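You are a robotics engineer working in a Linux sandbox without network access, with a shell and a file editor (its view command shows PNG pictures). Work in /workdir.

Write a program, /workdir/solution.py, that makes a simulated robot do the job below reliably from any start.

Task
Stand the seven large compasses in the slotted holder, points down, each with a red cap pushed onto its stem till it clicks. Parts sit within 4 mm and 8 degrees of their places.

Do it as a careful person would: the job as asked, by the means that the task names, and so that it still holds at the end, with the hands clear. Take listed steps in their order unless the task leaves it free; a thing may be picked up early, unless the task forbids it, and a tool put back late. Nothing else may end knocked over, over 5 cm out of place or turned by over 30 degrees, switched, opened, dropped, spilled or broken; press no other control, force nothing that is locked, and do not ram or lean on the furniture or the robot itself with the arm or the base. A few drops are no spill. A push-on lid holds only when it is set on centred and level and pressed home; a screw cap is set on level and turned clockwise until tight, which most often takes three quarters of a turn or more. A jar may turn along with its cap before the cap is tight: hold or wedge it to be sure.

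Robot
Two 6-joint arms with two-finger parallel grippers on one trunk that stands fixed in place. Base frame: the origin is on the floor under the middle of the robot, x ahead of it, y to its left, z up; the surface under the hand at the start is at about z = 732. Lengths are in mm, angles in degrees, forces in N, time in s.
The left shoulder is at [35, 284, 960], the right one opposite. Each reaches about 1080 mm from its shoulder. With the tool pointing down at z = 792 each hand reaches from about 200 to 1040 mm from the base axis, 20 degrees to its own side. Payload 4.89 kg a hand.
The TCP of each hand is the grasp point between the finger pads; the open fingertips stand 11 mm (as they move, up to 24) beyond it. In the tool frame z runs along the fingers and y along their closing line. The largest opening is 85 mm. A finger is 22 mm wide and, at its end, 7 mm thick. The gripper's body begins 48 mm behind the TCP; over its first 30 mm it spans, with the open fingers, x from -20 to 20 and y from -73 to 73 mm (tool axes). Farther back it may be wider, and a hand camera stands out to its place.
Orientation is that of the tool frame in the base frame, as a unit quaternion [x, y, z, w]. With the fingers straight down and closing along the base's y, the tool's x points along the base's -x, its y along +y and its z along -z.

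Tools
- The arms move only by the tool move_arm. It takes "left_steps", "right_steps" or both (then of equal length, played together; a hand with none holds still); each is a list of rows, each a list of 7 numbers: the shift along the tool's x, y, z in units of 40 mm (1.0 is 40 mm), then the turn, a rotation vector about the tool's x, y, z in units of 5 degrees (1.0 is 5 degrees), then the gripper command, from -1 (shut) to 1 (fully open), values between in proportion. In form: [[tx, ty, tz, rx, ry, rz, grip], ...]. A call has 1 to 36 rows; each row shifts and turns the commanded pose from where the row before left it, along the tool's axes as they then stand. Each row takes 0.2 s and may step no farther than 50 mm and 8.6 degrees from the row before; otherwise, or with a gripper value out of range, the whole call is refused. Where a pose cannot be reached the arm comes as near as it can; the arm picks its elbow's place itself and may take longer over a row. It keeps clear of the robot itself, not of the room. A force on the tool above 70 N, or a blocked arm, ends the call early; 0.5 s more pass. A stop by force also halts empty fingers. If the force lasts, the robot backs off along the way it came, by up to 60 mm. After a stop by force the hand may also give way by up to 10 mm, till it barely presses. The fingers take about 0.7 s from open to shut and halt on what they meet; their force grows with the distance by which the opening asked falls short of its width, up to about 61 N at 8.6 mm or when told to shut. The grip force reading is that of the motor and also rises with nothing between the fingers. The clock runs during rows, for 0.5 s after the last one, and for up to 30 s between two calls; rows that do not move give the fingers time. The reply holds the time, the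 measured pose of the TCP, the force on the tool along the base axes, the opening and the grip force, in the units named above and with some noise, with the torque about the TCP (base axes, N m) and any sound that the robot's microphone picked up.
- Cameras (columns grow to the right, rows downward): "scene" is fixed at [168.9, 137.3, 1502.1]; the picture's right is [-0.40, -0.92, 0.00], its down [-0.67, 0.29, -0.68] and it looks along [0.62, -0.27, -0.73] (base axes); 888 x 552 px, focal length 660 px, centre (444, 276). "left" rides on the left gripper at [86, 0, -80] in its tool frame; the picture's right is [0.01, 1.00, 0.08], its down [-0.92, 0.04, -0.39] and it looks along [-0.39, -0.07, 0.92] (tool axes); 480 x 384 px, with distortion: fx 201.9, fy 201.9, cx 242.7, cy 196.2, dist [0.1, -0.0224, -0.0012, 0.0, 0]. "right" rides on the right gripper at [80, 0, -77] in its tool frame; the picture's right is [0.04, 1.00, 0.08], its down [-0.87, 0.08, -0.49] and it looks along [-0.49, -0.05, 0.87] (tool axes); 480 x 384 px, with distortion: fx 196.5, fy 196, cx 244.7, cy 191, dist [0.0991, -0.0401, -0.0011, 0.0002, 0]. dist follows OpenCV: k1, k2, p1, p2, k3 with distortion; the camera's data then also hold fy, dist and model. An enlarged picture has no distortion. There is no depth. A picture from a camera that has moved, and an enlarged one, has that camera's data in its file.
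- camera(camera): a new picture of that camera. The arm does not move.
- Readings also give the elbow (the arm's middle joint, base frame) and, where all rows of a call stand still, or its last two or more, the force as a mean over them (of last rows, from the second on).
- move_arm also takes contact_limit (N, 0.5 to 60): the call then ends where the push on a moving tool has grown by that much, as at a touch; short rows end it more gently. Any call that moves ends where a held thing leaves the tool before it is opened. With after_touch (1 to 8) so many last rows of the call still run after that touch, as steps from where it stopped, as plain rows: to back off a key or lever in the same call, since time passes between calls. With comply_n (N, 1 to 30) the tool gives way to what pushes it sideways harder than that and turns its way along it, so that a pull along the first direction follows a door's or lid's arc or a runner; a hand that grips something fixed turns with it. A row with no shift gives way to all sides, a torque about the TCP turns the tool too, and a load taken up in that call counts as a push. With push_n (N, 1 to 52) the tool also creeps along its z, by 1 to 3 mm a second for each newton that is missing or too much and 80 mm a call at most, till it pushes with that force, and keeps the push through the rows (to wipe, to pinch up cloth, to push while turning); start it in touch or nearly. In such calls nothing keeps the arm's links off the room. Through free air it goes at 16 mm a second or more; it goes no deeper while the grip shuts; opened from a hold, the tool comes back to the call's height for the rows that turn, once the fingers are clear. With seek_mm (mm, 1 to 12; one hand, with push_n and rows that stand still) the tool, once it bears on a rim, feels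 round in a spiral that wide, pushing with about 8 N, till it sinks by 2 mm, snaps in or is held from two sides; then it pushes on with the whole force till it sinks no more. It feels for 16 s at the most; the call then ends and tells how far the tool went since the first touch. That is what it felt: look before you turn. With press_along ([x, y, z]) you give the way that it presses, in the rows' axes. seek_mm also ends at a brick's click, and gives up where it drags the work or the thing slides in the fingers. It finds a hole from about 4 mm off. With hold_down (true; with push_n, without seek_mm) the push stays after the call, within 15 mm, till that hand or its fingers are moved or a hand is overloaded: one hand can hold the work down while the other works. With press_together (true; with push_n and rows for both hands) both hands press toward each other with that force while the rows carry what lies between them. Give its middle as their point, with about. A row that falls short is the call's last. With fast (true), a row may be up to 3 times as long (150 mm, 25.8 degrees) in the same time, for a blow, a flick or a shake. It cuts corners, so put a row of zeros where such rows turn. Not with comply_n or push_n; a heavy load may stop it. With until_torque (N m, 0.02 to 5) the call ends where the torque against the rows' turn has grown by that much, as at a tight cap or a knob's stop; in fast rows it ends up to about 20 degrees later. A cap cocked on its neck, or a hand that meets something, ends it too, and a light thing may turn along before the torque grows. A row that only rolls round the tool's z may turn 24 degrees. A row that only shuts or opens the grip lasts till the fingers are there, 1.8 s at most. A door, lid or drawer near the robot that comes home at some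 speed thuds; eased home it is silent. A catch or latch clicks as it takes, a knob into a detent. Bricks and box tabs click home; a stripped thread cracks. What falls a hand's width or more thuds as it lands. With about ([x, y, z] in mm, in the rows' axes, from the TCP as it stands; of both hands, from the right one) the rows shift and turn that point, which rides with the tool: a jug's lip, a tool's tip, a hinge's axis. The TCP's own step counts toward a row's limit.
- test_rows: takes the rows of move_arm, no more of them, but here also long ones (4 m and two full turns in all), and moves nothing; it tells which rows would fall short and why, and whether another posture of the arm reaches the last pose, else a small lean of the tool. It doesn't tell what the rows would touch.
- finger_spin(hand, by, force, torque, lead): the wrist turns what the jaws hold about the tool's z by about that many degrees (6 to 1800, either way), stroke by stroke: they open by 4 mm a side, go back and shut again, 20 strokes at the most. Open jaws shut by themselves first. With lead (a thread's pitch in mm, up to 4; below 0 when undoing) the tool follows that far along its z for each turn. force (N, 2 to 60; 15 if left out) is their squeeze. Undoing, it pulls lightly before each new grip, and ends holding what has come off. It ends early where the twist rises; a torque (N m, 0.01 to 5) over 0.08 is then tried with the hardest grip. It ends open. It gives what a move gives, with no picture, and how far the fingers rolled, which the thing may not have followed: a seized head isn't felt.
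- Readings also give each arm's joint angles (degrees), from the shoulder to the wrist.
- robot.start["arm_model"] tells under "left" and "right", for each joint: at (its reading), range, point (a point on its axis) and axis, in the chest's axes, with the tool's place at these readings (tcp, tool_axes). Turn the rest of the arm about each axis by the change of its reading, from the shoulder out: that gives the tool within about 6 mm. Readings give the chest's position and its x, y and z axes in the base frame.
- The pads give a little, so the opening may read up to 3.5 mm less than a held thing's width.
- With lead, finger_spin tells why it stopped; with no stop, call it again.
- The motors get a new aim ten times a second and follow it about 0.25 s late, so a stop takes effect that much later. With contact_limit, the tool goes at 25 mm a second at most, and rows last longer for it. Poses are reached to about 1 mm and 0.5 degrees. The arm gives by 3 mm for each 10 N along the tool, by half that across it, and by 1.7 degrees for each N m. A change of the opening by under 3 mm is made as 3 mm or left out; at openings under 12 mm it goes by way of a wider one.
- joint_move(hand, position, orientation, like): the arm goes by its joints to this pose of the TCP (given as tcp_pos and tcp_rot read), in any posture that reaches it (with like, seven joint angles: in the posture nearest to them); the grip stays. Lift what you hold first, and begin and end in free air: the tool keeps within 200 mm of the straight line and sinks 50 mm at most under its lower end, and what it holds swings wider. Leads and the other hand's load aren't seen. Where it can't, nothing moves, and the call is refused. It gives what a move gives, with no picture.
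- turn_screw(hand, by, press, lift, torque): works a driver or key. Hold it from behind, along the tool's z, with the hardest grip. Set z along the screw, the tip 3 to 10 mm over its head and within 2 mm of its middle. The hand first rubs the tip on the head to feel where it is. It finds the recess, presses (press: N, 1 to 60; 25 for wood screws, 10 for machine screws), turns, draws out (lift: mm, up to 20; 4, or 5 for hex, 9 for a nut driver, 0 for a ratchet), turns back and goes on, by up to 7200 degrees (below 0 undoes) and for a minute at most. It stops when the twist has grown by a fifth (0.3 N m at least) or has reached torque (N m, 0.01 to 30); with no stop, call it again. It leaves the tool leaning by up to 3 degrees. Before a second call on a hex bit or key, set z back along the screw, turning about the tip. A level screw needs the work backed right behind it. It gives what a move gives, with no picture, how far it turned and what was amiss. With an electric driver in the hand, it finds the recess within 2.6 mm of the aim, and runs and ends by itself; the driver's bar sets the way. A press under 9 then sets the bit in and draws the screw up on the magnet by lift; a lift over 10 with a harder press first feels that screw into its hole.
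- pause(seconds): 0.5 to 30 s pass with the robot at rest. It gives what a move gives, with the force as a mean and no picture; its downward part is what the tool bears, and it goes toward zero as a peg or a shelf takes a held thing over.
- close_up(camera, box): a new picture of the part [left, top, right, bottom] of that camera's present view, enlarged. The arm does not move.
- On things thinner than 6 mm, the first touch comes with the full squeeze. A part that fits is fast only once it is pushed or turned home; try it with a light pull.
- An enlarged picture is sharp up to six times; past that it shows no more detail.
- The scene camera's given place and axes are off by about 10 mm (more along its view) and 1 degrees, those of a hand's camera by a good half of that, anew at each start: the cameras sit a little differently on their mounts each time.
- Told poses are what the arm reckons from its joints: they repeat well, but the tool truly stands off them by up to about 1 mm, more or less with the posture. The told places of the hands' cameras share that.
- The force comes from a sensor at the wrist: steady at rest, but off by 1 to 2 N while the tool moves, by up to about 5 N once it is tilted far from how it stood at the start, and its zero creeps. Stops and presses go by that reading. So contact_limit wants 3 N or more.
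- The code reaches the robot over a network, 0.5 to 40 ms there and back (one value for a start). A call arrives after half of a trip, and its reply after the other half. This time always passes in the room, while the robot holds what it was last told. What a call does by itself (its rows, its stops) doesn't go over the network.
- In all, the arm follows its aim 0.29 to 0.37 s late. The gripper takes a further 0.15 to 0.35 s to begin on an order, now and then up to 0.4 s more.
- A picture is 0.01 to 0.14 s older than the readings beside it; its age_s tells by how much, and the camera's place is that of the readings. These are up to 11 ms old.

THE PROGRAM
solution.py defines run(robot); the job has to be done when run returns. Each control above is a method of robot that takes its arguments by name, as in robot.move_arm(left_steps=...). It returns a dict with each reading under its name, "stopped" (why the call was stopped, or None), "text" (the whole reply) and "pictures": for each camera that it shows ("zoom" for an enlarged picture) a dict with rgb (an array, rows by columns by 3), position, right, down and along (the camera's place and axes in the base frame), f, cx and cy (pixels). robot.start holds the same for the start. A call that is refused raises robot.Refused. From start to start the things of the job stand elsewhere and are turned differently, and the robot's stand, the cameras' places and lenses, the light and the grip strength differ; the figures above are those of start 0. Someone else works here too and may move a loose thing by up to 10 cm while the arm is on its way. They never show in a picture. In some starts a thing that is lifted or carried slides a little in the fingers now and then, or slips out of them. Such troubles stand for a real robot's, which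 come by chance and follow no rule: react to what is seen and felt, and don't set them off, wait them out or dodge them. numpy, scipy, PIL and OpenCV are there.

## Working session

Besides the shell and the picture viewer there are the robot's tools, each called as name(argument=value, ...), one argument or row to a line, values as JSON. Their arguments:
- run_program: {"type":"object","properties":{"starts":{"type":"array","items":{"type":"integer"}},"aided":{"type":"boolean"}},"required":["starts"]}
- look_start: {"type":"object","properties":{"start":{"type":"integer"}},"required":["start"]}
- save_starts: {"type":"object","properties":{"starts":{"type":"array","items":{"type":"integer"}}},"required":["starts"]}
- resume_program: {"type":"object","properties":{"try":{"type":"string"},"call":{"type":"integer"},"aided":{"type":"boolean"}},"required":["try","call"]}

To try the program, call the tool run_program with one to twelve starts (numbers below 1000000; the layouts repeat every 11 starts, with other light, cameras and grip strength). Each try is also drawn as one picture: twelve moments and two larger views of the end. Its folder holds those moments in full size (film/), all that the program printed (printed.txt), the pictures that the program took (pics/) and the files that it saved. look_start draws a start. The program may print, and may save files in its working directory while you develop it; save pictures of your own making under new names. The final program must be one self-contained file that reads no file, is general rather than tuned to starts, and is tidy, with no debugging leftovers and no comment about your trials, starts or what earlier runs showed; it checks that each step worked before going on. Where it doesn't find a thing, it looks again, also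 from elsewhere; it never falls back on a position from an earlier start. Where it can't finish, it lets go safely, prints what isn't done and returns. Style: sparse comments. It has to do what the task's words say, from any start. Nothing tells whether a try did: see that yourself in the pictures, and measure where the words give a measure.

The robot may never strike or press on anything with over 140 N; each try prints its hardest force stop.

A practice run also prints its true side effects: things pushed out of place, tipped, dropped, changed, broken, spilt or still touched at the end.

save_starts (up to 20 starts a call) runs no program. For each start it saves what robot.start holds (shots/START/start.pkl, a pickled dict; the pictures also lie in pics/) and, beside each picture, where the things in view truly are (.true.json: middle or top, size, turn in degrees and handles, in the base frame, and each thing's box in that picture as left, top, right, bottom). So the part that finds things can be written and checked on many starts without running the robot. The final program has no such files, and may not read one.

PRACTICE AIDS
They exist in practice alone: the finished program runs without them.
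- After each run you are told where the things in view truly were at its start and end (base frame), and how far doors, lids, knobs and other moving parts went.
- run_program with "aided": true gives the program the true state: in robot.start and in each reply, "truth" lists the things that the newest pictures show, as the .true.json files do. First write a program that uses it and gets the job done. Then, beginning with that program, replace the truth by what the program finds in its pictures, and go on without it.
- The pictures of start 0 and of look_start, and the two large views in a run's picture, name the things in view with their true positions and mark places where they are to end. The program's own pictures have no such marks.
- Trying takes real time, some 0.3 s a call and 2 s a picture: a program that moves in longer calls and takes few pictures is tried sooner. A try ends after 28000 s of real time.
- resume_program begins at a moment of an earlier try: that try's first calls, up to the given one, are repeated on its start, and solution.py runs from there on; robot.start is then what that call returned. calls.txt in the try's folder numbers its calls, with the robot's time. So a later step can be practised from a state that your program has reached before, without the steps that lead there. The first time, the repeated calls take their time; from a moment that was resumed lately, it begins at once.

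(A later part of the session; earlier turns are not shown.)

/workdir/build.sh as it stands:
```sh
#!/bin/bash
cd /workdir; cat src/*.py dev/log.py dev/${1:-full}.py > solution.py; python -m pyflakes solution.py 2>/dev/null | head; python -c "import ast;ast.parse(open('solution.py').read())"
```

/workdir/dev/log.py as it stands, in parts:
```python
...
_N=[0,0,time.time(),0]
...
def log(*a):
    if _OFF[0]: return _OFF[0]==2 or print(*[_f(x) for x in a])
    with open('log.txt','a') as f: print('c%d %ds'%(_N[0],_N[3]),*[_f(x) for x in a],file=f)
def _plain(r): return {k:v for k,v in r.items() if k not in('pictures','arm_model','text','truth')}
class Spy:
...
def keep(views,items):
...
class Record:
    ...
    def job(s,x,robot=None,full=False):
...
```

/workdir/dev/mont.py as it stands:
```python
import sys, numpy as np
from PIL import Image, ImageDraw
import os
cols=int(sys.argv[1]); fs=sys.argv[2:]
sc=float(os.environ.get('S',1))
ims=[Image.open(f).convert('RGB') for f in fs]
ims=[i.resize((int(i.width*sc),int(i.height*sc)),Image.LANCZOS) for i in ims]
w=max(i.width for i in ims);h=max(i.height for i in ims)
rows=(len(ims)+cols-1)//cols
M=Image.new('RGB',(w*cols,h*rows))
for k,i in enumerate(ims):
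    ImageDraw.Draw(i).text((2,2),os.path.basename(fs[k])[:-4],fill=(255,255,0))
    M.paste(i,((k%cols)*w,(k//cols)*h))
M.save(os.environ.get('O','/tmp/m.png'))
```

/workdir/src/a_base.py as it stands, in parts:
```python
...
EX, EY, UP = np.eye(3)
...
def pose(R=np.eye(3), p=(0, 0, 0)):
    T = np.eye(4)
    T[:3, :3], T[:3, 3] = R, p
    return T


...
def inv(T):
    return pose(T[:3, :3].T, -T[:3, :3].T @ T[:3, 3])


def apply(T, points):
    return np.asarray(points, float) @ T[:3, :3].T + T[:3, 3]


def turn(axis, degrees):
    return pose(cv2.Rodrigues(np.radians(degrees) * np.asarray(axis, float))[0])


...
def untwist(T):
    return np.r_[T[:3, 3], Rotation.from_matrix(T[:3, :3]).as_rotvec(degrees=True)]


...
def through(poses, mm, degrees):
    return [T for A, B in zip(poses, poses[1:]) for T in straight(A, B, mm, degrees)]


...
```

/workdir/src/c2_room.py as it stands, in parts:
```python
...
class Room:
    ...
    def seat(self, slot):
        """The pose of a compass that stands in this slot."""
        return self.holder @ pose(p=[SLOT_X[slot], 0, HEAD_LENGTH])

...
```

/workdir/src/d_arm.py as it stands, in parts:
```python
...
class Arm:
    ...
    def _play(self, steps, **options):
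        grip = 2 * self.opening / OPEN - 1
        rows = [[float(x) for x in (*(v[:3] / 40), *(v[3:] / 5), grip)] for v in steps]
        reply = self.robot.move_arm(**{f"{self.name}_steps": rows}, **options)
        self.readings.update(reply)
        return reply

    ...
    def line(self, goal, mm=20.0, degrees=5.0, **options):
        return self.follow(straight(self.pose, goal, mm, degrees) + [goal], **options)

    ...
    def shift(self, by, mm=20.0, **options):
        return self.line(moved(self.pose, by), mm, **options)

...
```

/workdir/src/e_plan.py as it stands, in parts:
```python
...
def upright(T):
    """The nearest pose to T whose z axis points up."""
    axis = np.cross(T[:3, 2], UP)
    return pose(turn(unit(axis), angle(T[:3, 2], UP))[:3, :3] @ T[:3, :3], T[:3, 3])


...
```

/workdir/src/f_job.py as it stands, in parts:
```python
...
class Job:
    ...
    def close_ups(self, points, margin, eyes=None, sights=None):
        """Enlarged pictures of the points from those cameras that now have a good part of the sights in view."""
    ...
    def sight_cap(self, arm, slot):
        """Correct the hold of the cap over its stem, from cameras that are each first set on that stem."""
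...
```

```bash
cd /workdir; for r in runs/021_*; do echo == $r; grep "SETBACK\|MOVE\|put down\|TEXT\|real\|Error" $r/log.txt | cut -c1-190; done
```

```text
== runs/021_start0
c112 113s SETBACK the compass does not go into its slot [run w work w fit_one w stand]
c116 134s put down [945 -98.80 751] -0.30 True
c475 691s SETBACK the cap does not go onto its stem [run w work w fit_one w cap_on]
c479 714s put down [501 -225 735] -1.38 False
c608 867s    TEXT [heard: snap]
c644 926s    TEXT [heard: snap]
c680 1000s    TEXT [heard: snap]
c728 1084s    TEXT [heard: snap]
c776 1167s    TEXT [heard: snap]
c790 1192s SETBACK the fingers met something [run w work w fit_one take]
c885 1327s    TEXT [heard: snap]
c900 1351s SETBACK the fingers met something [run w work w fit_one take]
c958 1426s SETBACK no room for the fingers [run w work w fit_one take]
c1008 1482s MOVE [432 -284 734] left [0 0 180] 12.21
c1010 1488s SETBACK no clear way [run w work w fit_one take travel]
c1063 1548s MOVE [433 -284 734] left [0 0 270] 15.23
c1065 1554s SETBACK no clear way [run w work w fit_one take travel]
c1117 1613s MOVE [432 -284 734] left [0 0 90] 18.23
c1119 1619s SETBACK no clear way [run w work w fit_one take travel]
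c1171 1674s MOVE [432 -283 734] left [-20 0 0] 23.75
c1173 1681s SETBACK no clear way [run w work w fit_one take travel]
c1199 1703s real 1476
== runs/021_start1
c145 228s SETBACK no room for the fingers [run w work w fit_one take]
c355 537s SETBACK no room for the fingers [run w work w fit_one take]
c438 640s SETBACK the fingers met something [run w work w fit_one take]
c527 757s    TEXT [heard: snap]
c542 784s SETBACK the fingers met something [run w work w fit_one take]
c651 926s    TEXT [heard: snap]
c663 943s SETBACK no room for the fingers [run w work w fit_one take]
c738 1035s SETBACK no room for the fingers [run w work w fit_one take]
c821 1141s    TEXT [heard: snap]
c857 1204s    TEXT [heard: snap]
c870 1221s SETBACK no room for the fingers [run w work w fit_one take]
c937 1312s SETBACK no room for the fingers [run w work w fit_one take]
c990 1372s MOVE [828 -74.94 725] left [-20 0 90] 5.12
c1000 1407s put down [789 -30.38 725] -1.46 False
c1033 1461s    TEXT [heard: snap]
c1040 1467s MOVE [773 -243 730] right [0 0 270] 8.54
c1044 1474s SETBACK no room for the fingers [run w work w fit_one take]
c1098 1545s MOVE [689 -117 730] right [0 0 180] 11.49
c1103 1554s SETBACK no room for the fingers [run w work w fit_one take]
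c1151 1606s MOVE [773 -243 729] right [0 0 90] 11.57
c1156 1616s SETBACK no room for the fingers [run w work w fit_one take]
c1210 1680s MOVE [689 -117 730] left [0 0 270] 14.48
c1220 1716s put down [649 -49.97 725] -1.60 False
c1271 1782s SETBACK the cap does not go onto its stem [run w work w fit_one w cap_on]
c1275 1805s put down [815 -10.67 726] 0.11 False
c1344 1902s SETBACK the fingers met something [run w work w fit_one take]
c1409 1993s SETBACK the fingers met something [run w work w fit_one take]
c1437 2025s real 1612
== runs/021_start2
c159 209s MOVE [891 -64.07 755] right [0 0 0] 2.30
c172 243s put down [890 -65.20 757] -0.10 True
c177 247s MOVE [890 -64.11 756] right [0 0 0] 13.24
c189 270s put down [890 -65.29 757] -0.20 True
c194 274s MOVE [890 -64.42 756] right [0 0 0] 24.23
c206 298s put down [891 -64.79 757] -0.40 True
c286 357s MOVE [892 -64.62 755] right [0 0 0] 35.27
c297 391s put down [892 -64.93 758] -0.20 True
c301 395s MOVE [892 -64.49 756] right [0 0 0] 46.11
c312 418s put down [891 -64.49 757] -0.40 True
c316 422s MOVE [892 -63.81 756] right [0 0 0] 56.90
c327 446s put down [892 -64.21 758] 0.00 True
c404 500s MOVE [893 -63.54 755] right [0 0 0] 67.71
c415 534s put down [892 -64.37 758] 0.10 True
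c419 537s MOVE [892 -63.33 756] right [0 0 0] 78.55
c430 561s put down [892 -63.89 758] -0.20 True
c434 565s MOVE [893 -63.23 756] right [0 0 0] 89.23
c445 588s put down [892 -63.85 758] 0.20 True
c524 645s MOVE [892 -62.75 755] right [0 0 0] 100
c535 679s put down [892 -62.87 758] 0.00 True
c539 682s MOVE [892 -62.63 756] left [12 -27 None] 43.08
c551 718s put down [893 -63.62 754] -0.10 True
c555 721s MOVE [892 -63.25 754] left [12 -27 None] 55.20
c559 726s SETBACK no room for the fingers [run w work w fit_one take]
c634 784s MOVE [892 -62.76 755] right [0 0 0] 118
c645 819s put down [891 -62.56 757] -0.10 True
c649 822s MOVE [892 -62.15 756] left [12 -27 None] 68.50
c661 859s put down [894 -62.77 754] -0.20 True
c665 862s MOVE [893 -62.81 754] left [12 -27 None] 80.61
c676 887s put down [895 -63.21 753] -0.20 True
c757 949s MOVE [893 -62.35 755] left [12 -27 None] 90.96
c769 984s put down [894 -63.78 754] 0.00 True
c773 987s MOVE [893 -63.04 754] left [12 -27 None] 102
c785 1011s put down [894 -63.30 754] -0.30 True
c789 1014s MOVE [893 -63.15 754] left [12 -27 None] 114
c801 1039s put down [893 -62.81 754] -0.10 True
c834 1071s real 994
== runs/021_start4
c128 187s SETBACK the place can't be reached with this hold [run w work w fit_one w stand w bring]
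c132 204s put down [985 -156 758] 0.20 True
c267 393s SETBACK the place can't be reached with this hold [run w work w fit_one w stand w bring]
c271 410s put down [814 -154 760] 0.40 True
c389 571s SETBACK no compass is found that can be taken [run w work w fit_one]
c450 639s SETBACK no compass is found that can be taken [run w work w fit_one]
c507 692s SETBACK no compass is found that can be taken [run w work w fit_one]
c568 753s SETBACK no compass is found that can be taken [run w work w fit_one]
c627 812s SETBACK no compass is found that can be taken [run w work w fit_one]
c686 867s SETBACK no compass is found that can be taken [run w work w fit_one]
c705 894s real 772
```

```bash
cd /workdir; awk '{n=substr($1,2)+0} n>=55 && n<=113' runs/021_start0/log.txt | grep -v settle | cut -c1-200; echo; awk '{n=substr($1,2)+0} n>=405 && n<=476' runs/021_start0/log.txt | grep -v "settle\|  press" | cut -c1-200
```

```text
c69 62s stock cap [[777 -216 736] [661 -27.00 735] [576 -224 735] [433 -282 735] [450 -103 735] [515 -122 741] [754 -254 743]]
c69 62s options [[[986 -82.00] 9 3.92] [[851 -90.00] 23 2.05] [[943 -100] 13 2.39] [[894 -98.00] 14 2.45] [[725 -86.00] 36 1.97] [[811 -86.00] 32 1.90] [[768 -73.00] 36 1.92]]
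c69 62s PLAN [943 -100 750] right [28 0 None] 2.39 slot 0
c75 82s take compass right [28 0 None] 15 depth 8.00 7.34 False [1.20 -1.60 0.60] [0.01 -0.34 0.11]
c76 84s   width 4.70 [1.30 -1.70 0.50]
c78 86s   held [r] [0.82] [1.00] [0.88 -1.85 -1.55 2.61 0.10 -1.03]
c80 100s bring 6.92 6.92 128 41 [157 181 11.42] [0.06 -0.88 -0.47]
c83 100s   held [s l r] [0.64 0.81 0.86] [0.64 0.96 0.98] [1.16 1.55 -2.87 -0.76 0.01 5.29]
c83 100s   off [1.90 0.57] [1.83 2.30 -2.60 -0.69 0.01 5.10]
c87 101s   held [s l r] [0.72 0.82 0.84] [0.90 0.83 0.96] [-0.03 0.02 1.25 -0.16 -0.23 -3.82]
c87 101s   off [-1.00 -0.70] [-0.75 -0.33 1.65 -0.15 0.10 -3.72]
c91 103s   held [s l r] [0.66 0.81 0.85] [0.66 0.94 0.95] [0.31 0.10 -1.22 0.05 0.13 3.79]
c91 103s   off [0.99 -0.01] [0.60 0.06 -1.29 -0.03 -0.15 4.06]
c95 105s   held [s l r] [0.72 0.82 0.83] [0.90 0.82 0.97] [-0.64 -0.04 1.22 -0.01 -0.07 -4.01]
c95 105s   off [0.24 0.10] [-0.45 0.30 0.84 -0.07 -0.28 -4.34]
c99 107s   held [s l r] [0.67 0.81 0.84] [0.67 0.93 0.94] [0.65 -0.24 -1.41 0.13 0.04 3.40]
c99 107s   off [-0.15 0.26] [0.58 -0.25 -0.73 0.21 0.28 3.46]
c103 108s   held [s l r] [0.71 0.82 0.84] [0.89 0.80 0.96] [-0.38 0.13 1.45 -0.13 -0.06 -3.60]
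c103 108s   off [0.42 -0.08] [-0.27 0.06 0.97 -0.05 -0.28 -3.70]
c107 110s   held [s l r] [0.67 0.81 0.84] [0.66 0.96 0.95] [0.43 -0.01 -1.19 0.10 0.13 4.03]
c107 110s   off [-0.18 0.45] [0.66 -0.26 -1.70 0.29 0.32 4.00]
c111 111s   held [s l r] [0.72 0.82 0.84] [0.89 0.81 0.95] [-0.33 0.19 1.11 -0.10 -0.20 -4.00]
c111 111s   off [-0.51 -0.05] [-0.85 1.00 1.49 -0.41 -0.15 -3.98]
c112 113s SETBACK the compass does not go into its slot [run w work w fit_one w stand]

c410 574s options [[[776 -216] 6 3.86] [[660 -27.00] 5 3.93] [[576 -223] 6 3.89] [[754 -255] 6 3.58] [[514 -121] 10 3.18] [[450 -103] 10 4.00] [[429 -289] 8 4.44]]
c410 574s PLAN [514 -121 742] right [38 0 None] 3.18 slot 0
c418 595s take cap right [38 0 None] 20 depth 4.00 0.70 True [-1.40 1.60 1.50] [-0.80 0.40 -0.66]
c419 597s   width 8.70 [-1.20 1.80 1.90]
c423 615s bring 2.19 2.19 118 233 [-232 61.63 -1.24] [-0.16 -0.77 -0.62]
c425 615s   stem [r l] [0.82 0.81] [1.05 0.10 -9.81] [[0.34 0.41 -1.25] [0.17 1.66 -1.31]]
c425 615s   held [r l] [0.76 0.71] [0.52 0.95] [0.68 3.09 -1.11 -0.60 0.00 -0.00]
c425 615s   off [1.06 2.35 -1.86] 0.70
c428 617s   stem [r l] [0.80 0.86] [0.41 -0.02 -7.13] [[0.37 0.36 -1.16] [0.32 1.59 -1.39]]
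c428 617s   held [r l] [0.75 0.71] [0.54 0.95] [0.04 -0.08 0.10 0.01 0.00 -0.00]
c428 617s   off [0.19 0.03 0.06] 0.34
c430 624s   hook [0.02 -1.00 0.00] [-0.18 0.58 4.05] [-1.30 1.60 11.60]
c435 627s   stem [r l] [0.81 0.82] [1.06 0.42 -6.39] [[-0.03 0.71 -0.58] [-0.35 -0.15 -1.31]]
c435 627s   held [r l] [0.75 0.72] [0.86 0.93] [-0.75 -1.75 -0.05 -0.12 0.00 -0.00]
c435 627s   off [-1.94 -1.00 -1.22] 0.15
c437 635s   hook [0.02 -1.00 0.00] [0.53 0.53 3.95] [-3.30 1.60 14.10]
c442 638s   stem [r l] [0.81 0.82] [1.03 0.42 -6.81] [[-0.03 0.71 -0.44] [-0.35 -0.36 -1.30]]
c442 638s   held [r l] [0.76 0.72] [0.96 0.90] [0.12 -0.40 0.23 0.09 0.00 -0.00]
c442 638s   off [-0.14 -0.24 -0.25] 0.21
c444 646s   hook [0.02 -1.00 0.00] [1.02 0.22 4.32] [-3.30 -0.10 13.90]
c449 649s   stem [r l] [0.81 0.81] [0.99 0.47 -7.18] [[-0.05 0.60 -0.48] [-0.33 -0.46 -1.28]]
c449 649s   held [r l] [0.76 0.71] [0.96 0.87] [0.38 -0.13 -0.08 0.14 0.00 -0.00]
c449 649s   off [0.37 -0.33 -1.47] 0.15
c451 656s   hook [0.02 -1.00 0.00] [0.44 0.10 4.20] [-3.40 0.00 14.10]
c456 659s   stem [r l] [0.81 0.82] [1.02 0.44 -6.82] [[0.03 0.73 -0.55] [-0.37 -0.31 -1.31]]
c456 659s   held [r l] [0.76 0.72] [0.97 0.90] [-0.15 0.29 -0.23 0.00 0.00 0.00]
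c456 659s   off [-0.35 0.78 -1.66] 0.31
c458 667s   hook [0.02 -1.00 0.00] [0.44 0.10 4.16] [-2.90 2.10 14.30]
c463 670s   stem [r l] [0.81 0.80] [1.05 0.51 -7.21] [[-0.13 0.72 -0.38] [-0.19 -0.34 -1.28]]
c463 670s   held [r l] [0.76 0.73] [0.93 0.91] [-0.06 0.30 0.14 0.05 0.00 -0.00]
c463 670s   off [0.01 -0.51 -0.92] 0.37
c465 677s   hook [0.02 -1.00 0.00] [0.88 0.40 4.12] [-2.40 2.20 13.30]
c470 680s   stem [r l] [0.81 0.81] [1.01 0.04 -6.04] [[-0.03 0.23 -0.61] [-0.32 -0.04 -1.31]]
c470 680s   held [r l] [0.75 0.73] [0.68 0.90] [-0.05 -0.10 0.03 0.18 0.00 -0.00]
c470 680s   off [-0.31 -0.54 -1.51] 0.36
c472 688s   hook [0.02 -1.00 0.00] [-0.10 0.77 3.92] [-1.70 0.50 13.80]
c475 691s SETBACK the cap does not go onto its stem [run w work w fit_one w cap_on]
```

```bash
cd /workdir; for s in 0 1; do grep "take cap\|hook\|  width" runs/021_start$s/log.txt | grep -v "width 4" | cut -c1-150; done
```

```text
c418 595s take cap right [38 0 None] 20 depth 4.00 0.70 True [-1.40 1.60 1.50] [-0.80 0.40 -0.66]
c419 597s   width 8.70 [-1.20 1.80 1.90]
c430 624s   hook [0.02 -1.00 0.00] [-0.18 0.58 4.05] [-1.30 1.60 11.60]
c437 635s   hook [0.02 -1.00 0.00] [0.53 0.53 3.95] [-3.30 1.60 14.10]
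c444 646s   hook [0.02 -1.00 0.00] [1.02 0.22 4.32] [-3.30 -0.10 13.90]
c451 656s   hook [0.02 -1.00 0.00] [0.44 0.10 4.20] [-3.40 0.00 14.10]
c458 667s   hook [0.02 -1.00 0.00] [0.44 0.10 4.16] [-2.90 2.10 14.30]
c465 677s   hook [0.02 -1.00 0.00] [0.88 0.40 4.12] [-2.40 2.20 13.30]
c472 688s   hook [0.02 -1.00 0.00] [-0.10 0.77 3.92] [-1.70 0.50 13.80]
c572 807s take cap right [38 12 None] 20 depth 5.50 3.41 True [-1.60 1.30 1.00] [-0.42 0.44 -0.82]
c573 809s   width 8.70 [0.20 0.40 3.50]
c585 836s   hook [0.02 -1.00 0.00] [0.52 0.47 4.07] [-1.70 0.90 16.20]
c592 847s   hook [0.02 -1.00 0.00] [-0.09 1.08 4.34] [-0.80 -0.80 15.60]
c600 858s   hook [0.02 -1.00 0.00] [-0.16 0.24 -0.35] [-0.40 0.20 0.90]
c623 890s take cap right [38 0 None] 20 depth 4.00 0.32 True [-0.60 0.70 1.50] [-0.78 0.64 -0.73]
c624 891s   width 8.40 [-0.60 0.60 1.50]
c630 909s   hook [0.02 -1.00 0.00] [0.22 1.53 4.04] [-0.70 1.00 11.40]
c637 919s   hook [0.02 -1.00 0.00] [0.41 -0.58 -0.37] [-0.50 0.30 0.70]
c657 954s take cap right [38 0 None] 20 depth 4.00 -0.43 True [-1.80 1.40 1.00] [-0.00 -0.02 -0.10]
c658 956s   width 9.30 [-1.80 1.10 1.20]
c666 982s   hook [0.02 -1.00 0.00] [-0.04 0.08 3.76] [-1.50 -0.10 10.40]
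c673 993s   hook [0.02 -1.00 0.00] [0.30 -0.53 0.56] [-0.40 0.40 0.50]
c696 1029s take cap right [38 0 None] 20 depth 4.00 1.40 True [-1.50 1.00 1.40] [-0.57 0.36 -0.81]
c697 1030s   width 9.30 [-1.50 1.50 1.50]
c705 1055s   hook [0.02 -1.00 0.00] [0.73 1.74 4.17] [-1.90 1.50 9.20]
c713 1066s   hook [0.02 -1.00 0.00] [0.13 0.55 4.12] [-0.40 0.00 11.30]
c721 1076s   hook [0.02 -1.00 0.00] [-0.95 0.21 -0.08] [0.00 -0.60 2.50]
c743 1110s take cap right [38 0 None] 20 depth 4.00 -0.64 True [-1.20 0.50 0.60] [0.15 0.29 -0.23]
c744 1112s   width 9.30 [-1.30 0.30 0.30]
c757 1147s   hook [0.02 -1.00 0.00] [-0.04 2.09 4.07] [-0.90 1.40 9.40]
c769 1159s   hook [0.02 -1.00 0.00] [0.16 -0.59 -0.32] [0.00 0.20 0.90]
c790 1192s take cap right [38 0 None] 20 depth 4.00 -1.03 True [-1.90 1.60 0.70] [-0.01 -0.01 -0.10]
c854 1272s take cap right [38 0 None] 20 depth 4.00 0.70 True [1.20 -2.10 0.70] [-0.37 0.26 -0.49]
c855 1274s   width 9.30 [1.40 -2.10 1.20]
c868 1307s   hook [0.02 -1.00 0.00] [0.50 1.33 4.16] [0.30 1.00 7.30]
c878 1320s   hook [0.02 -1.00 0.00] [0.82 -0.30 -0.09] [-0.50 0.70 0.50]
c900 1351s take cap left [12 0 None] 20 depth 4.00 -1.43 True [0.40 0.00 -0.50] [-0.52 0.20 -0.15]
c438 640s take cap right [38 0 None] 20 depth 4.00 -1.49 True [2.10 -0.20 1.40] [1.08 0.24 0.13]
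c513 728s take cap right [38 0 None] 20 depth 4.00 0.01 True [-1.20 1.90 0.10] [0.56 1.17 -0.55]
c514 729s   width 9.30 [-1.00 1.80 0.30]
c521 751s   hook [1.00 -0.03 0.00] [0.18 -0.10 -0.60] [1.50 -0.20 -0.10]
c542 784s take cap left [38 0 None] 20 depth 4.00 -1.23 True [0.70 3.10 0.80] [-0.77 -0.08 -0.56]
c621 887s take cap right [38 0 None] 20 depth 4.00 -0.95 True [1.40 1.20 0.80] [0.24 1.05 -0.34]
c622 889s   width 9.30 [1.50 1.20 0.60]
c644 919s   hook [1.00 -0.03 0.00] [-0.07 0.23 -0.26] [0.80 -1.40 1.00]
c805 1113s take cap left [12 0 None] 20 depth 4.00 2.97 True [-1.10 -0.80 0.50] [0.04 -0.14 -0.38]
c806 1115s   width 9.30 [-0.60 -1.00 0.40]
c814 1134s   hook [1.00 -0.03 0.00] [-0.61 0.58 0.13] [-0.20 1.00 0.00]
c836 1168s take cap left [12 0 None] 20 depth 4.00 0.97 True [-0.30 0.90 0.30] [-0.64 0.27 -0.46]
c837 1170s   width 9.30 [-0.10 0.70 0.20]
c848 1194s   hook [1.00 -0.03 0.00] [-0.12 -0.46 -0.03] [0.20 0.80 -0.80]
c996 1392s take cap left [-20 0 90] 32 depth 4.00 0.72 True [0.40 1.70 -0.10] [0.07 -0.05 -0.09]
c997 1393s   width 20.90 [0.80 2.20 1.30]
c1016 1433s take cap left [38 0 None] 20 depth 4.00 2.20 True [0.90 2.80 -0.30] [0.21 -0.29 -0.01]
c1017 1435s   width 8.40 [1.10 3.40 -0.30]
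c1027 1455s   hook [1.00 -0.03 0.00] [-0.64 0.24 -0.54] [0.10 1.10 0.20]
c1216 1696s take cap left [0 0 270] 32 depth 4.00 2.53 True [-0.50 0.20 -0.10] [-0.45 -0.25 -0.43]
c1217 1698s   width 20.90 [-0.70 -0.40 1.20]
c1235 1740s take cap right [38 0 None] 20 depth 4.00 -0.14 True [1.00 0.80 1.30] [1.05 0.55 -0.09]
c1236 1741s   width 8.70 [1.10 0.70 1.20]
c1247 1767s   hook [1.00 -0.03 0.00] [-0.13 0.12 4.40] [0.50 -2.10 7.60]
c1344 1902s take cap right [38 0 None] 20 depth 4.00 -1.01 True [1.40 -0.30 1.10] [1.03 0.10 0.18]
c1409 1993s take cap right [12 0 None] 20 depth 4.00 -1.32 True [1.40 -0.30 2.00] [-0.02 -0.04 -0.17]
```

```bash
cd /workdir/runs/021_start0; grep -n "stem \[" log.txt | cut -d' ' -f1 | tr '\n' ' '; python ../../dev/mont.py 2 k0442.jpg k0583.jpg k0628.jpg k0703.jpg k0755.jpg k0866.jpg 2>&1 | tail -1;  awk '{n=substr($1,2)+0} n>=572 && n<=880' log.txt | grep "stem\|held\|hook\|bring" | cut -c1-170
```

```text
192:c425 195:c428 199:c435 203:c442 207:c449 211:c456 215:c463 219:c470 223:c475 259:c579 262:c583 266:c590 270:c598 291:c628 295:c635 315:c664 319:c671 339:c703 343:c711 347:c719 367:c751 370:c755 374:c763 377:c767 421:c862 424:c866 429:c876 c576 826s bring 2.25 2.25 118 282 [-232 61.61 0.64] [-0.32 -0.72 -0.62]
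c579 826s   stem [s r l] [0.68 0.82 0.84] [-0.10 -0.35 -2.63] [[-1.51 -1.30 0.02] [0.49 0.55 -0.50] [-0.09 -0.26 -1.18]]
c579 826s   held [s r l] [0.49 0.76 0.69] [nan 0.57 0.86] [0.92 2.01 -1.05 4.83 0.00 -0.00]
c583 828s   stem [s r l] [0.69 0.82 0.81] [-0.11 -0.24 -2.13] [[-1.62 -1.21 -0.16] [0.40 0.17 -0.72] [-0.07 -0.25 -1.12]]
c583 828s   held [s r l] [0.50 0.78 0.72] [nan 0.91 0.86] [-0.27 -0.04 -0.01 0.31 0.00 0.00]
c585 836s   hook [0.02 -1.00 0.00] [0.52 0.47 4.07] [-1.70 0.90 16.20]
c590 839s   stem [r l] [0.82 0.81] [0.82 -0.67 -6.75] [[0.80 0.11 -0.62] [-0.31 -0.02 -1.13]]
c590 839s   held [r l] [0.77 0.71] [0.85 0.90] [0.34 0.24 0.02 0.15 0.00 -0.00]
c592 847s   hook [0.02 -1.00 0.00] [-0.09 1.08 4.34] [-0.80 -0.80 15.60]
c598 851s   stem [r l] [0.82 0.82] [0.79 -0.66 -6.66] [[0.63 0.11 -0.74] [-0.29 -0.27 -1.11]]
c598 851s   held [r l] [0.75 0.72] [0.89 0.84] [0.02 -0.37 0.10 0.03 0.00 -0.00]
c600 858s   hook [0.02 -1.00 0.00] [-0.16 0.24 -0.35] [-0.40 0.20 0.90]
c626 901s bring 1.53 1.53 118 117 [-276 60.78 0.12] [-0.15 -0.77 -0.62]
c628 901s   stem [r l] [0.80 0.83] [-0.07 0.15 -4.81] [[0.00 0.50 -0.80] [0.04 0.91 -1.32]]
c628 901s   held [r l] [0.77 0.72] [0.71 0.94] [0.22 2.82 -0.41 -0.80 0.00 -0.00]
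c630 909s   hook [0.02 -1.00 0.00] [0.22 1.53 4.04] [-0.70 1.00 11.40]
c635 912s   stem [r l] [0.82 0.80] [0.26 -0.06 5.20] [[0.09 0.86 -0.41] [-0.19 -0.55 -1.34]]
c635 912s   held [r l] [0.76 0.72] [1.00 0.91] [0.04 -1.51 0.24 0.12 0.00 -0.00]
c637 919s   hook [0.02 -1.00 0.00] [0.41 -0.58 -0.37] [-0.50 0.30 0.70]
c661 974s bring 2.19 2.19 114 72 [-232 62.06 -0.41] [-0.15 -0.77 -0.62]
c664 974s   stem [s r l] [0.68 0.73 0.84] [0.04 -0.15 1.42] [[-0.75 -0.05 -0.44] [0.44 0.68 -0.92] [0.38 0.79 -0.98]]
c664 974s   held [s r l] [0.49 0.78 0.67] [nan 0.62 1.00] [0.93 4.23 0.03 -1.79 0.00 0.00]
c666 982s   hook [0.02 -1.00 0.00] [-0.04 0.08 3.76] [-1.50 -0.10 10.40]
c671 985s   stem [r l] [0.81 0.79] [-0.46 0.17 -0.53] [[-0.16 0.22 -0.45] [-0.36 -0.79 -0.91]]
c671 985s   held [r l] [0.77 0.66] [0.96 0.89] [-0.53 -2.05 0.07 0.06 0.00 0.00]
c673 993s   hook [0.02 -1.00 0.00] [0.30 -0.53 0.56] [-0.40 0.40 0.50]
c700 1047s bring 4.91 4.91 94 19 [-305 130 -0.36] [0.01 -0.79 -0.61]
c703 1047s   stem [s r l] [0.74 0.81 0.84] [-0.26 -0.10 0.38] [[0.30 0.75 -0.40] [0.85 0.72 -0.72] [0.85 1.64 -0.85]]
c703 1047s   held [s r l] [0.49 0.74 0.57] [nan 0.58 1.00] [1.25 2.39 -0.09 -1.20 0.00 -0.00]
c705 1055s   hook [0.02 -1.00 0.00] [0.73 1.74 4.17] [-1.90 1.50 9.20]
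c711 1058s   stem [s r l] [0.72 0.81 0.84] [-0.14 -0.07 0.56] [[-0.41 -1.06 0.10] [0.72 -0.48 -0.78] [0.13 -0.10 -0.87]]
c711 1058s   held [s r l] [0.51 0.75 0.62] [nan 0.62 1.00] [-0.36 -2.03 0.05 -0.53 0.00 -0.00]
c713 1066s   hook [0.02 -1.00 0.00] [0.13 0.55 4.12] [-0.40 0.00 11.30]
c719 1069s   stem [s r l] [0.72 0.80 0.84] [-0.15 -0.12 0.37] [[-0.37 -1.15 0.17] [0.55 -0.48 -0.94] [0.01 -0.28 -0.90]]
c719 1069s   held [s r l] [0.51 0.74 0.63] [nan 0.68 0.97] [0.12 -0.20 0.02 0.20 0.00 0.00]
c721 1076s   hook [0.02 -1.00 0.00] [-0.95 0.21 -0.08] [0.00 -0.60 2.50]
c748 1138s bring 2.55 2.19 109 61 [-221 94.75 -1.14] [-0.15 -0.77 -0.62]
c751 1138s   stem [s r l] [0.74 0.76 0.85] [0.24 0.02 -7.56] [[-0.14 0.50 -0.55] [0.19 -0.13 -1.36] [0.85 1.47 -0.97]]
c751 1138s   held [s r l] [0.49 0.80 0.63] [nan 0.64 1.00] [0.64 4.96 -0.37 -2.68 0.00 -0.00]
c755 1139s   stem [s r l] [0.70 0.75 0.82] [0.23 0.05 -7.58] [[-0.25 0.60 -0.77] [0.30 -0.06 -1.12] [0.86 1.47 -0.88]]
c755 1139s   held [s r l] [0.50 0.76 0.64] [nan 0.60 0.97] [0.23 -0.20 0.24 0.20 0.00 -0.00]
c757 1147s   hook [0.02 -1.00 0.00] [-0.04 2.09 4.07] [-0.90 1.40 9.40]
c763 1150s   stem [s r l] [0.70 0.80 0.82] [0.49 0.54 -8.23] [[-0.67 -0.86 -0.17] [1.01 -0.10 -0.49] [0.21 -0.10 -0.83]]
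c763 1150s   held [s r l] [0.51 0.74 0.67] [nan 0.79 0.98] [0.38 -1.85 -0.03 0.83 0.00 -0.00]
c767 1152s   stem [s r l] [0.65 0.81 0.85] [0.49 0.61 -8.06] [[-0.66 -0.87 -0.18] [1.00 0.44 -0.51] [0.11 -0.09 -0.89]]
c767 1152s   held [s r l] [0.52 0.74 0.69] [0.50 0.93 0.95] [-0.04 -0.27 0.24 -0.28 0.00 -0.00]
c769 1159s   hook [0.02 -1.00 0.00] [0.16 -0.59 -0.32] [0.00 0.20 0.90]
c859 1298s bring 5.60 5.60 89 16 [-318 85.38 -0.95] [0.18 -0.76 -0.62]
c862 1298s   stem [s r l] [0.72 0.82 0.81] [-0.46 -0.10 -0.05] [[0.04 -0.16 -0.04] [0.33 0.59 -0.73] [0.02 0.61 -1.14]]
c862 1298s   held [s r l] [0.49 0.76 0.59] [nan 0.70 1.00] [0.96 2.27 -0.64 -3.57 0.00 0.00]
c866 1299s   stem [s r l] [0.74 0.83 0.82] [-0.61 -0.48 0.35] [[0.15 -0.23 0.13] [0.35 0.53 -0.78] [0.06 0.61 -1.00]]
c866 1299s   held [s r l] [0.50 0.74 0.61] [nan 0.69 1.00] [0.08 -0.29 0.29 2.06 0.00 -0.00]
c868 1307s   hook [0.02 -1.00 0.00] [0.50 1.33 4.16] [0.30 1.00 7.30]
c876 1312s   stem [s r l] [0.74 0.81 0.83] [-0.54 -0.26 -0.11] [[-0.22 -1.11 0.28] [0.30 0.33 -0.52] [-0.27 -0.50 -1.26]]
c876 1312s   held [s r l] [0.51 0.77 0.62] [nan 0.84 1.00] [-0.23 -1.02 -0.00 -0.63 0.00 -0.00]
c878 1320s   hook [0.02 -1.00 0.00] [0.82 -0.30 -0.09] [-0.50 0.70 0.50]
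```

View /tmp/m.png

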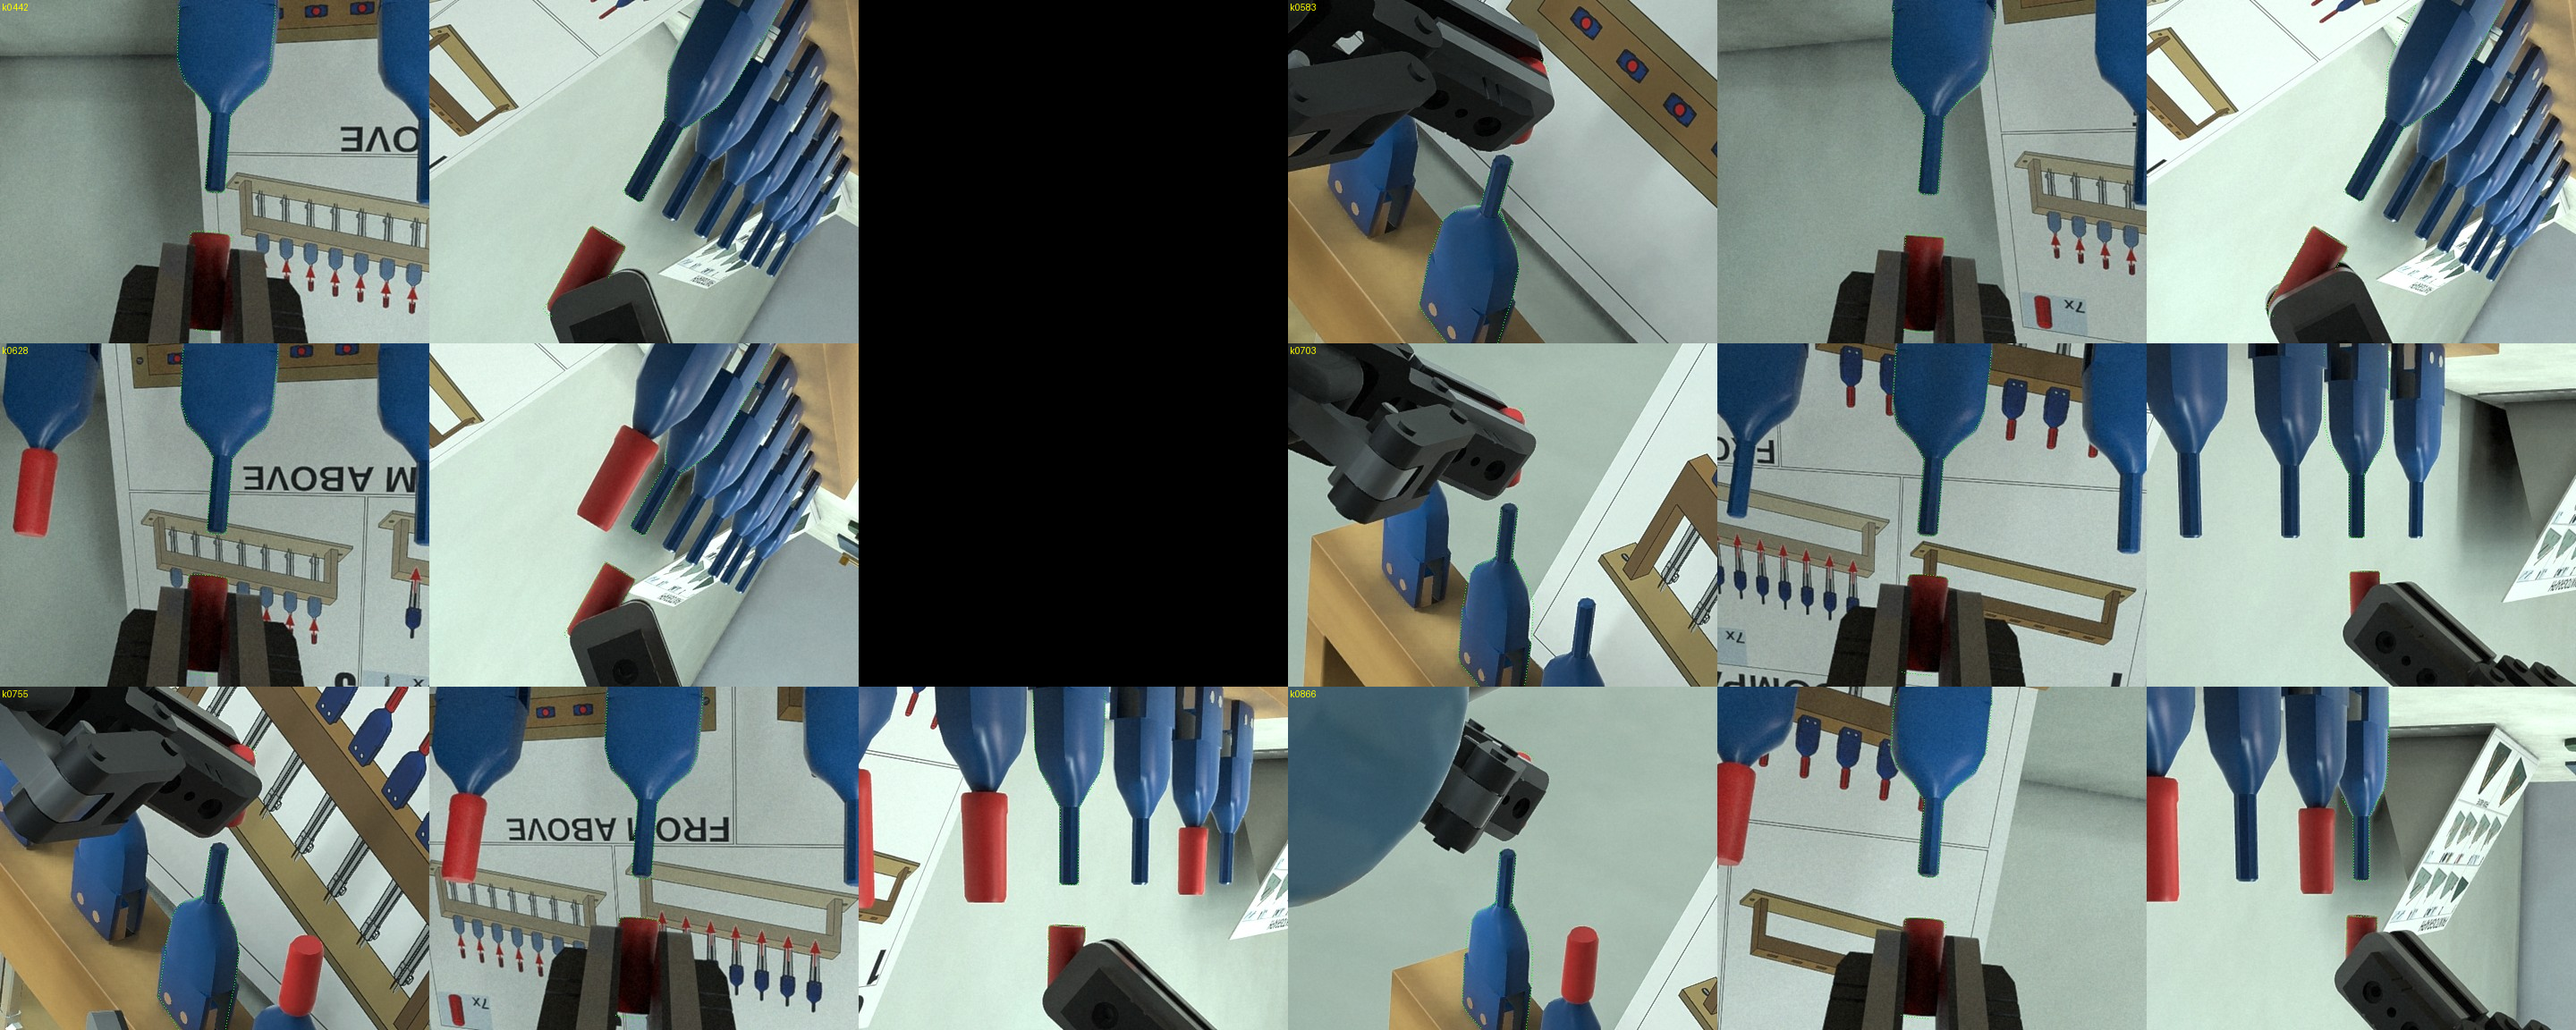

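```bash
cd /workdir; cat > dev/exp7.py <<'E'
def run(robot):
    rec=Record('021_start0'); x=rec.at(423,'sight_cap'); now=_plain(robot.start)
    job,(arm,slot)=rec.job(x,Spy(robot)); job.arms[0].readings.update(now)
    top=job.room.seat(slot)[:3,3]; H=job.room.holder
    try:
      for n,(sg,e0,d) in enumerate([(-1,1.6,0),(1,1.6,0),(-1,2.5,0),(-1,.5,0),(1,1.6,1),(-1,1.6,-1),(1,3.2,0),(-1,1.6,1.6)]):
        job.sight_cap(arm,slot); hold=arm.held.pose
        mouth=lambda: apply(arm.pose@hold,-10.5*UP)
        u=sg*H[:3,1]; v=np.cross(UP,u); B=np.array([u,v,UP])
        R0=upright(arm.pose@hold)[:3,:3]
        def at(e,z,th): return pose(turn(v,th)[:3,:3]@R0,top+e*u+z*UP+d*v*th/14)@pose(p=[0,0,10.5])@inv(hold)
        def play(keys):
            P=keys[:1]+through(keys,1,1.5)+keys[-1:]
            arm._play([untwist(inv(a)@b) for a,b in zip(P,P[1:])])
        arm.line(at(e0,2,14),4,4); f0=arm.force; log('TRY',sg,e0,d,B@(mouth()-top))
        play([arm.pose,at(e0,-2,14)]); log('   down',B@(mouth()-top),B@(arm.force-f0)); last=e0
        for e in (-3,-5,-6.5,-8,-9.5,-11,-12.5,-14):
            play([at(last,-2,14),at(e,-2,14)]); last=e; F=B@(arm.force-f0); log('   drag',e,B@(mouth()-top),F)
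            if F[0]>9: break
        keep(job.close_ups([top-10*UP,top+14*UP],10,[arm.eye,job.arms[1].eye],top-25*UP),[])
        play([at(last,-2,14),at(last+3,-3,5)]); log('   mid',B@(mouth()-top),B@(arm.force-f0))
        play([at(last+3,-3,5),at(0,-4,0)]); log('   END',B@(mouth()-top),B@(arm.force-f0))
        arm.shift(9*UP,3); arm.line(at(0,10,0),4)
    except Exception: log(traceback.format_exc())
    log('real',time.time()-_N[2])
E
./build.sh exp7
```

```text
(no output)
```

resume_program(
  try="021_start0",
  call=423,
)

```text
start 0: the program ran to its end; ended at 768 s after 130 calls; force stops 0; side effects: batch cap6 is still touched; picture: runs/022_start0/film.png
truly, at the start (base frame, mm): large compass middle [988.0, -44.0, 750.0], turned 174.0 degrees; large compass middle [948.0, -63.0, 750.0], turned -7.0 degrees; large compass middle [888.0, -60.0, 750.0], turned -171.0 degrees; large compass middle [851.0, -52.0, 750.0], turned 178.0 degrees; large compass middle [818.0, -48.0, 750.0], turned -11.0 degrees; large compass middle [773.0, -36.0, 750.0], turned 173.0 degrees; large compass middle [726.0, -48.0, 750.0], turned 177.0 degrees; red cap middle [659.0, -26.0, 736.0], turned 152.0 degrees; red cap middle [776.0, -215.0, 736.0], turned 75.0 degrees; red cap middle [449.0, -103.0, 736.0], turned -83.0 degrees; red cap middle [575.0, -223.0, 736.0], turned 111.0 degrees; red cap middle [755.0, -254.0, 742.0], turned -48.0 degrees; red cap middle [513.0, -122.0, 742.0], turned 51.0 degrees; red cap middle [431.0, -282.0, 736.0], turned 93.0 degrees; leaflet middle [752.0, -470.0, 855.0], turned -174.0 degrees; peg board middle [579.0, -106.0, 737.0], turned 167.0 degrees
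truly, at the end (base frame, mm): large compass middle [864.0, -279.0, 822.0], turned -179.0 degrees; large compass middle [640.0, -284.0, 822.0], turned -2.0 degrees; large compass middle [593.0, -284.0, 822.0], turned 179.0 degrees; large compass middle [729.0, -283.0, 822.0], turned -178.0 degrees; large compass middle [684.0, -283.0, 822.0], turned 5.0 degrees; large compass middle [819.0, -281.0, 822.0], turned -179.0 degrees; large compass middle [774.0, -281.0, 822.0], turned -178.0 degrees; red cap middle [659.0, -26.0, 736.0], turned 152.0 degrees; red cap middle [776.0, -215.0, 736.0], turned 75.0 degrees; red cap middle [449.0, -103.0, 736.0], turned -83.0 degrees; red cap middle [575.0, -223.0, 736.0], turned 111.0 degrees; red cap middle [755.0, -254.0, 742.0], turned -48.0 degrees; red cap middle [593.0, -285.0, 920.0], turned 98.0 degrees; red cap middle [431.0, -282.0, 736.0], turned 93.0 degrees; pencil leg middle [589.0, -283.0, 795.0], turned to 0.1 degrees (shut 0.0, open 60.0); pencil leg middle [644.0, -284.0, 795.0], turned to -0.0 degrees (shut 0.0, open 60.0)
truly, parts that move: pencil leg turns from 0 (shut) to 60 (open) degrees: -0 at the start, -0 to -0 on the way, -0 at the end; pencil leg turns from 0 (shut) to 60 (open) degrees: 0 at the start, 0 to 0 on the way, 0 at the end; pencil leg turns from 0 (shut) to 60 (open) degrees: -0 at the start, -0 to 0.2 on the way, 0 at the end; pencil leg turns from 0 (shut) to 60 (open) degrees: -0 at the start, -0 to -0 on the way, 0 at the end; pencil leg turns from 0 (shut) to 60 (open) degrees: -0 at the start, -0 to -0 on the way, -0 at the end; pencil leg turns from 0 (shut) to 60 (open) degrees: 0 at the start, 0 to 0 on the way, 0 at the end; pencil leg turns from 0 (shut) to 60 (open) degrees: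 0 at the start, 0 to 0 on the way, 0 at the end; pencil leg turns from 0 (shut) to 60 (open) degrees: 0 at the start, 0 to 0 on the way, 0 at the end
```

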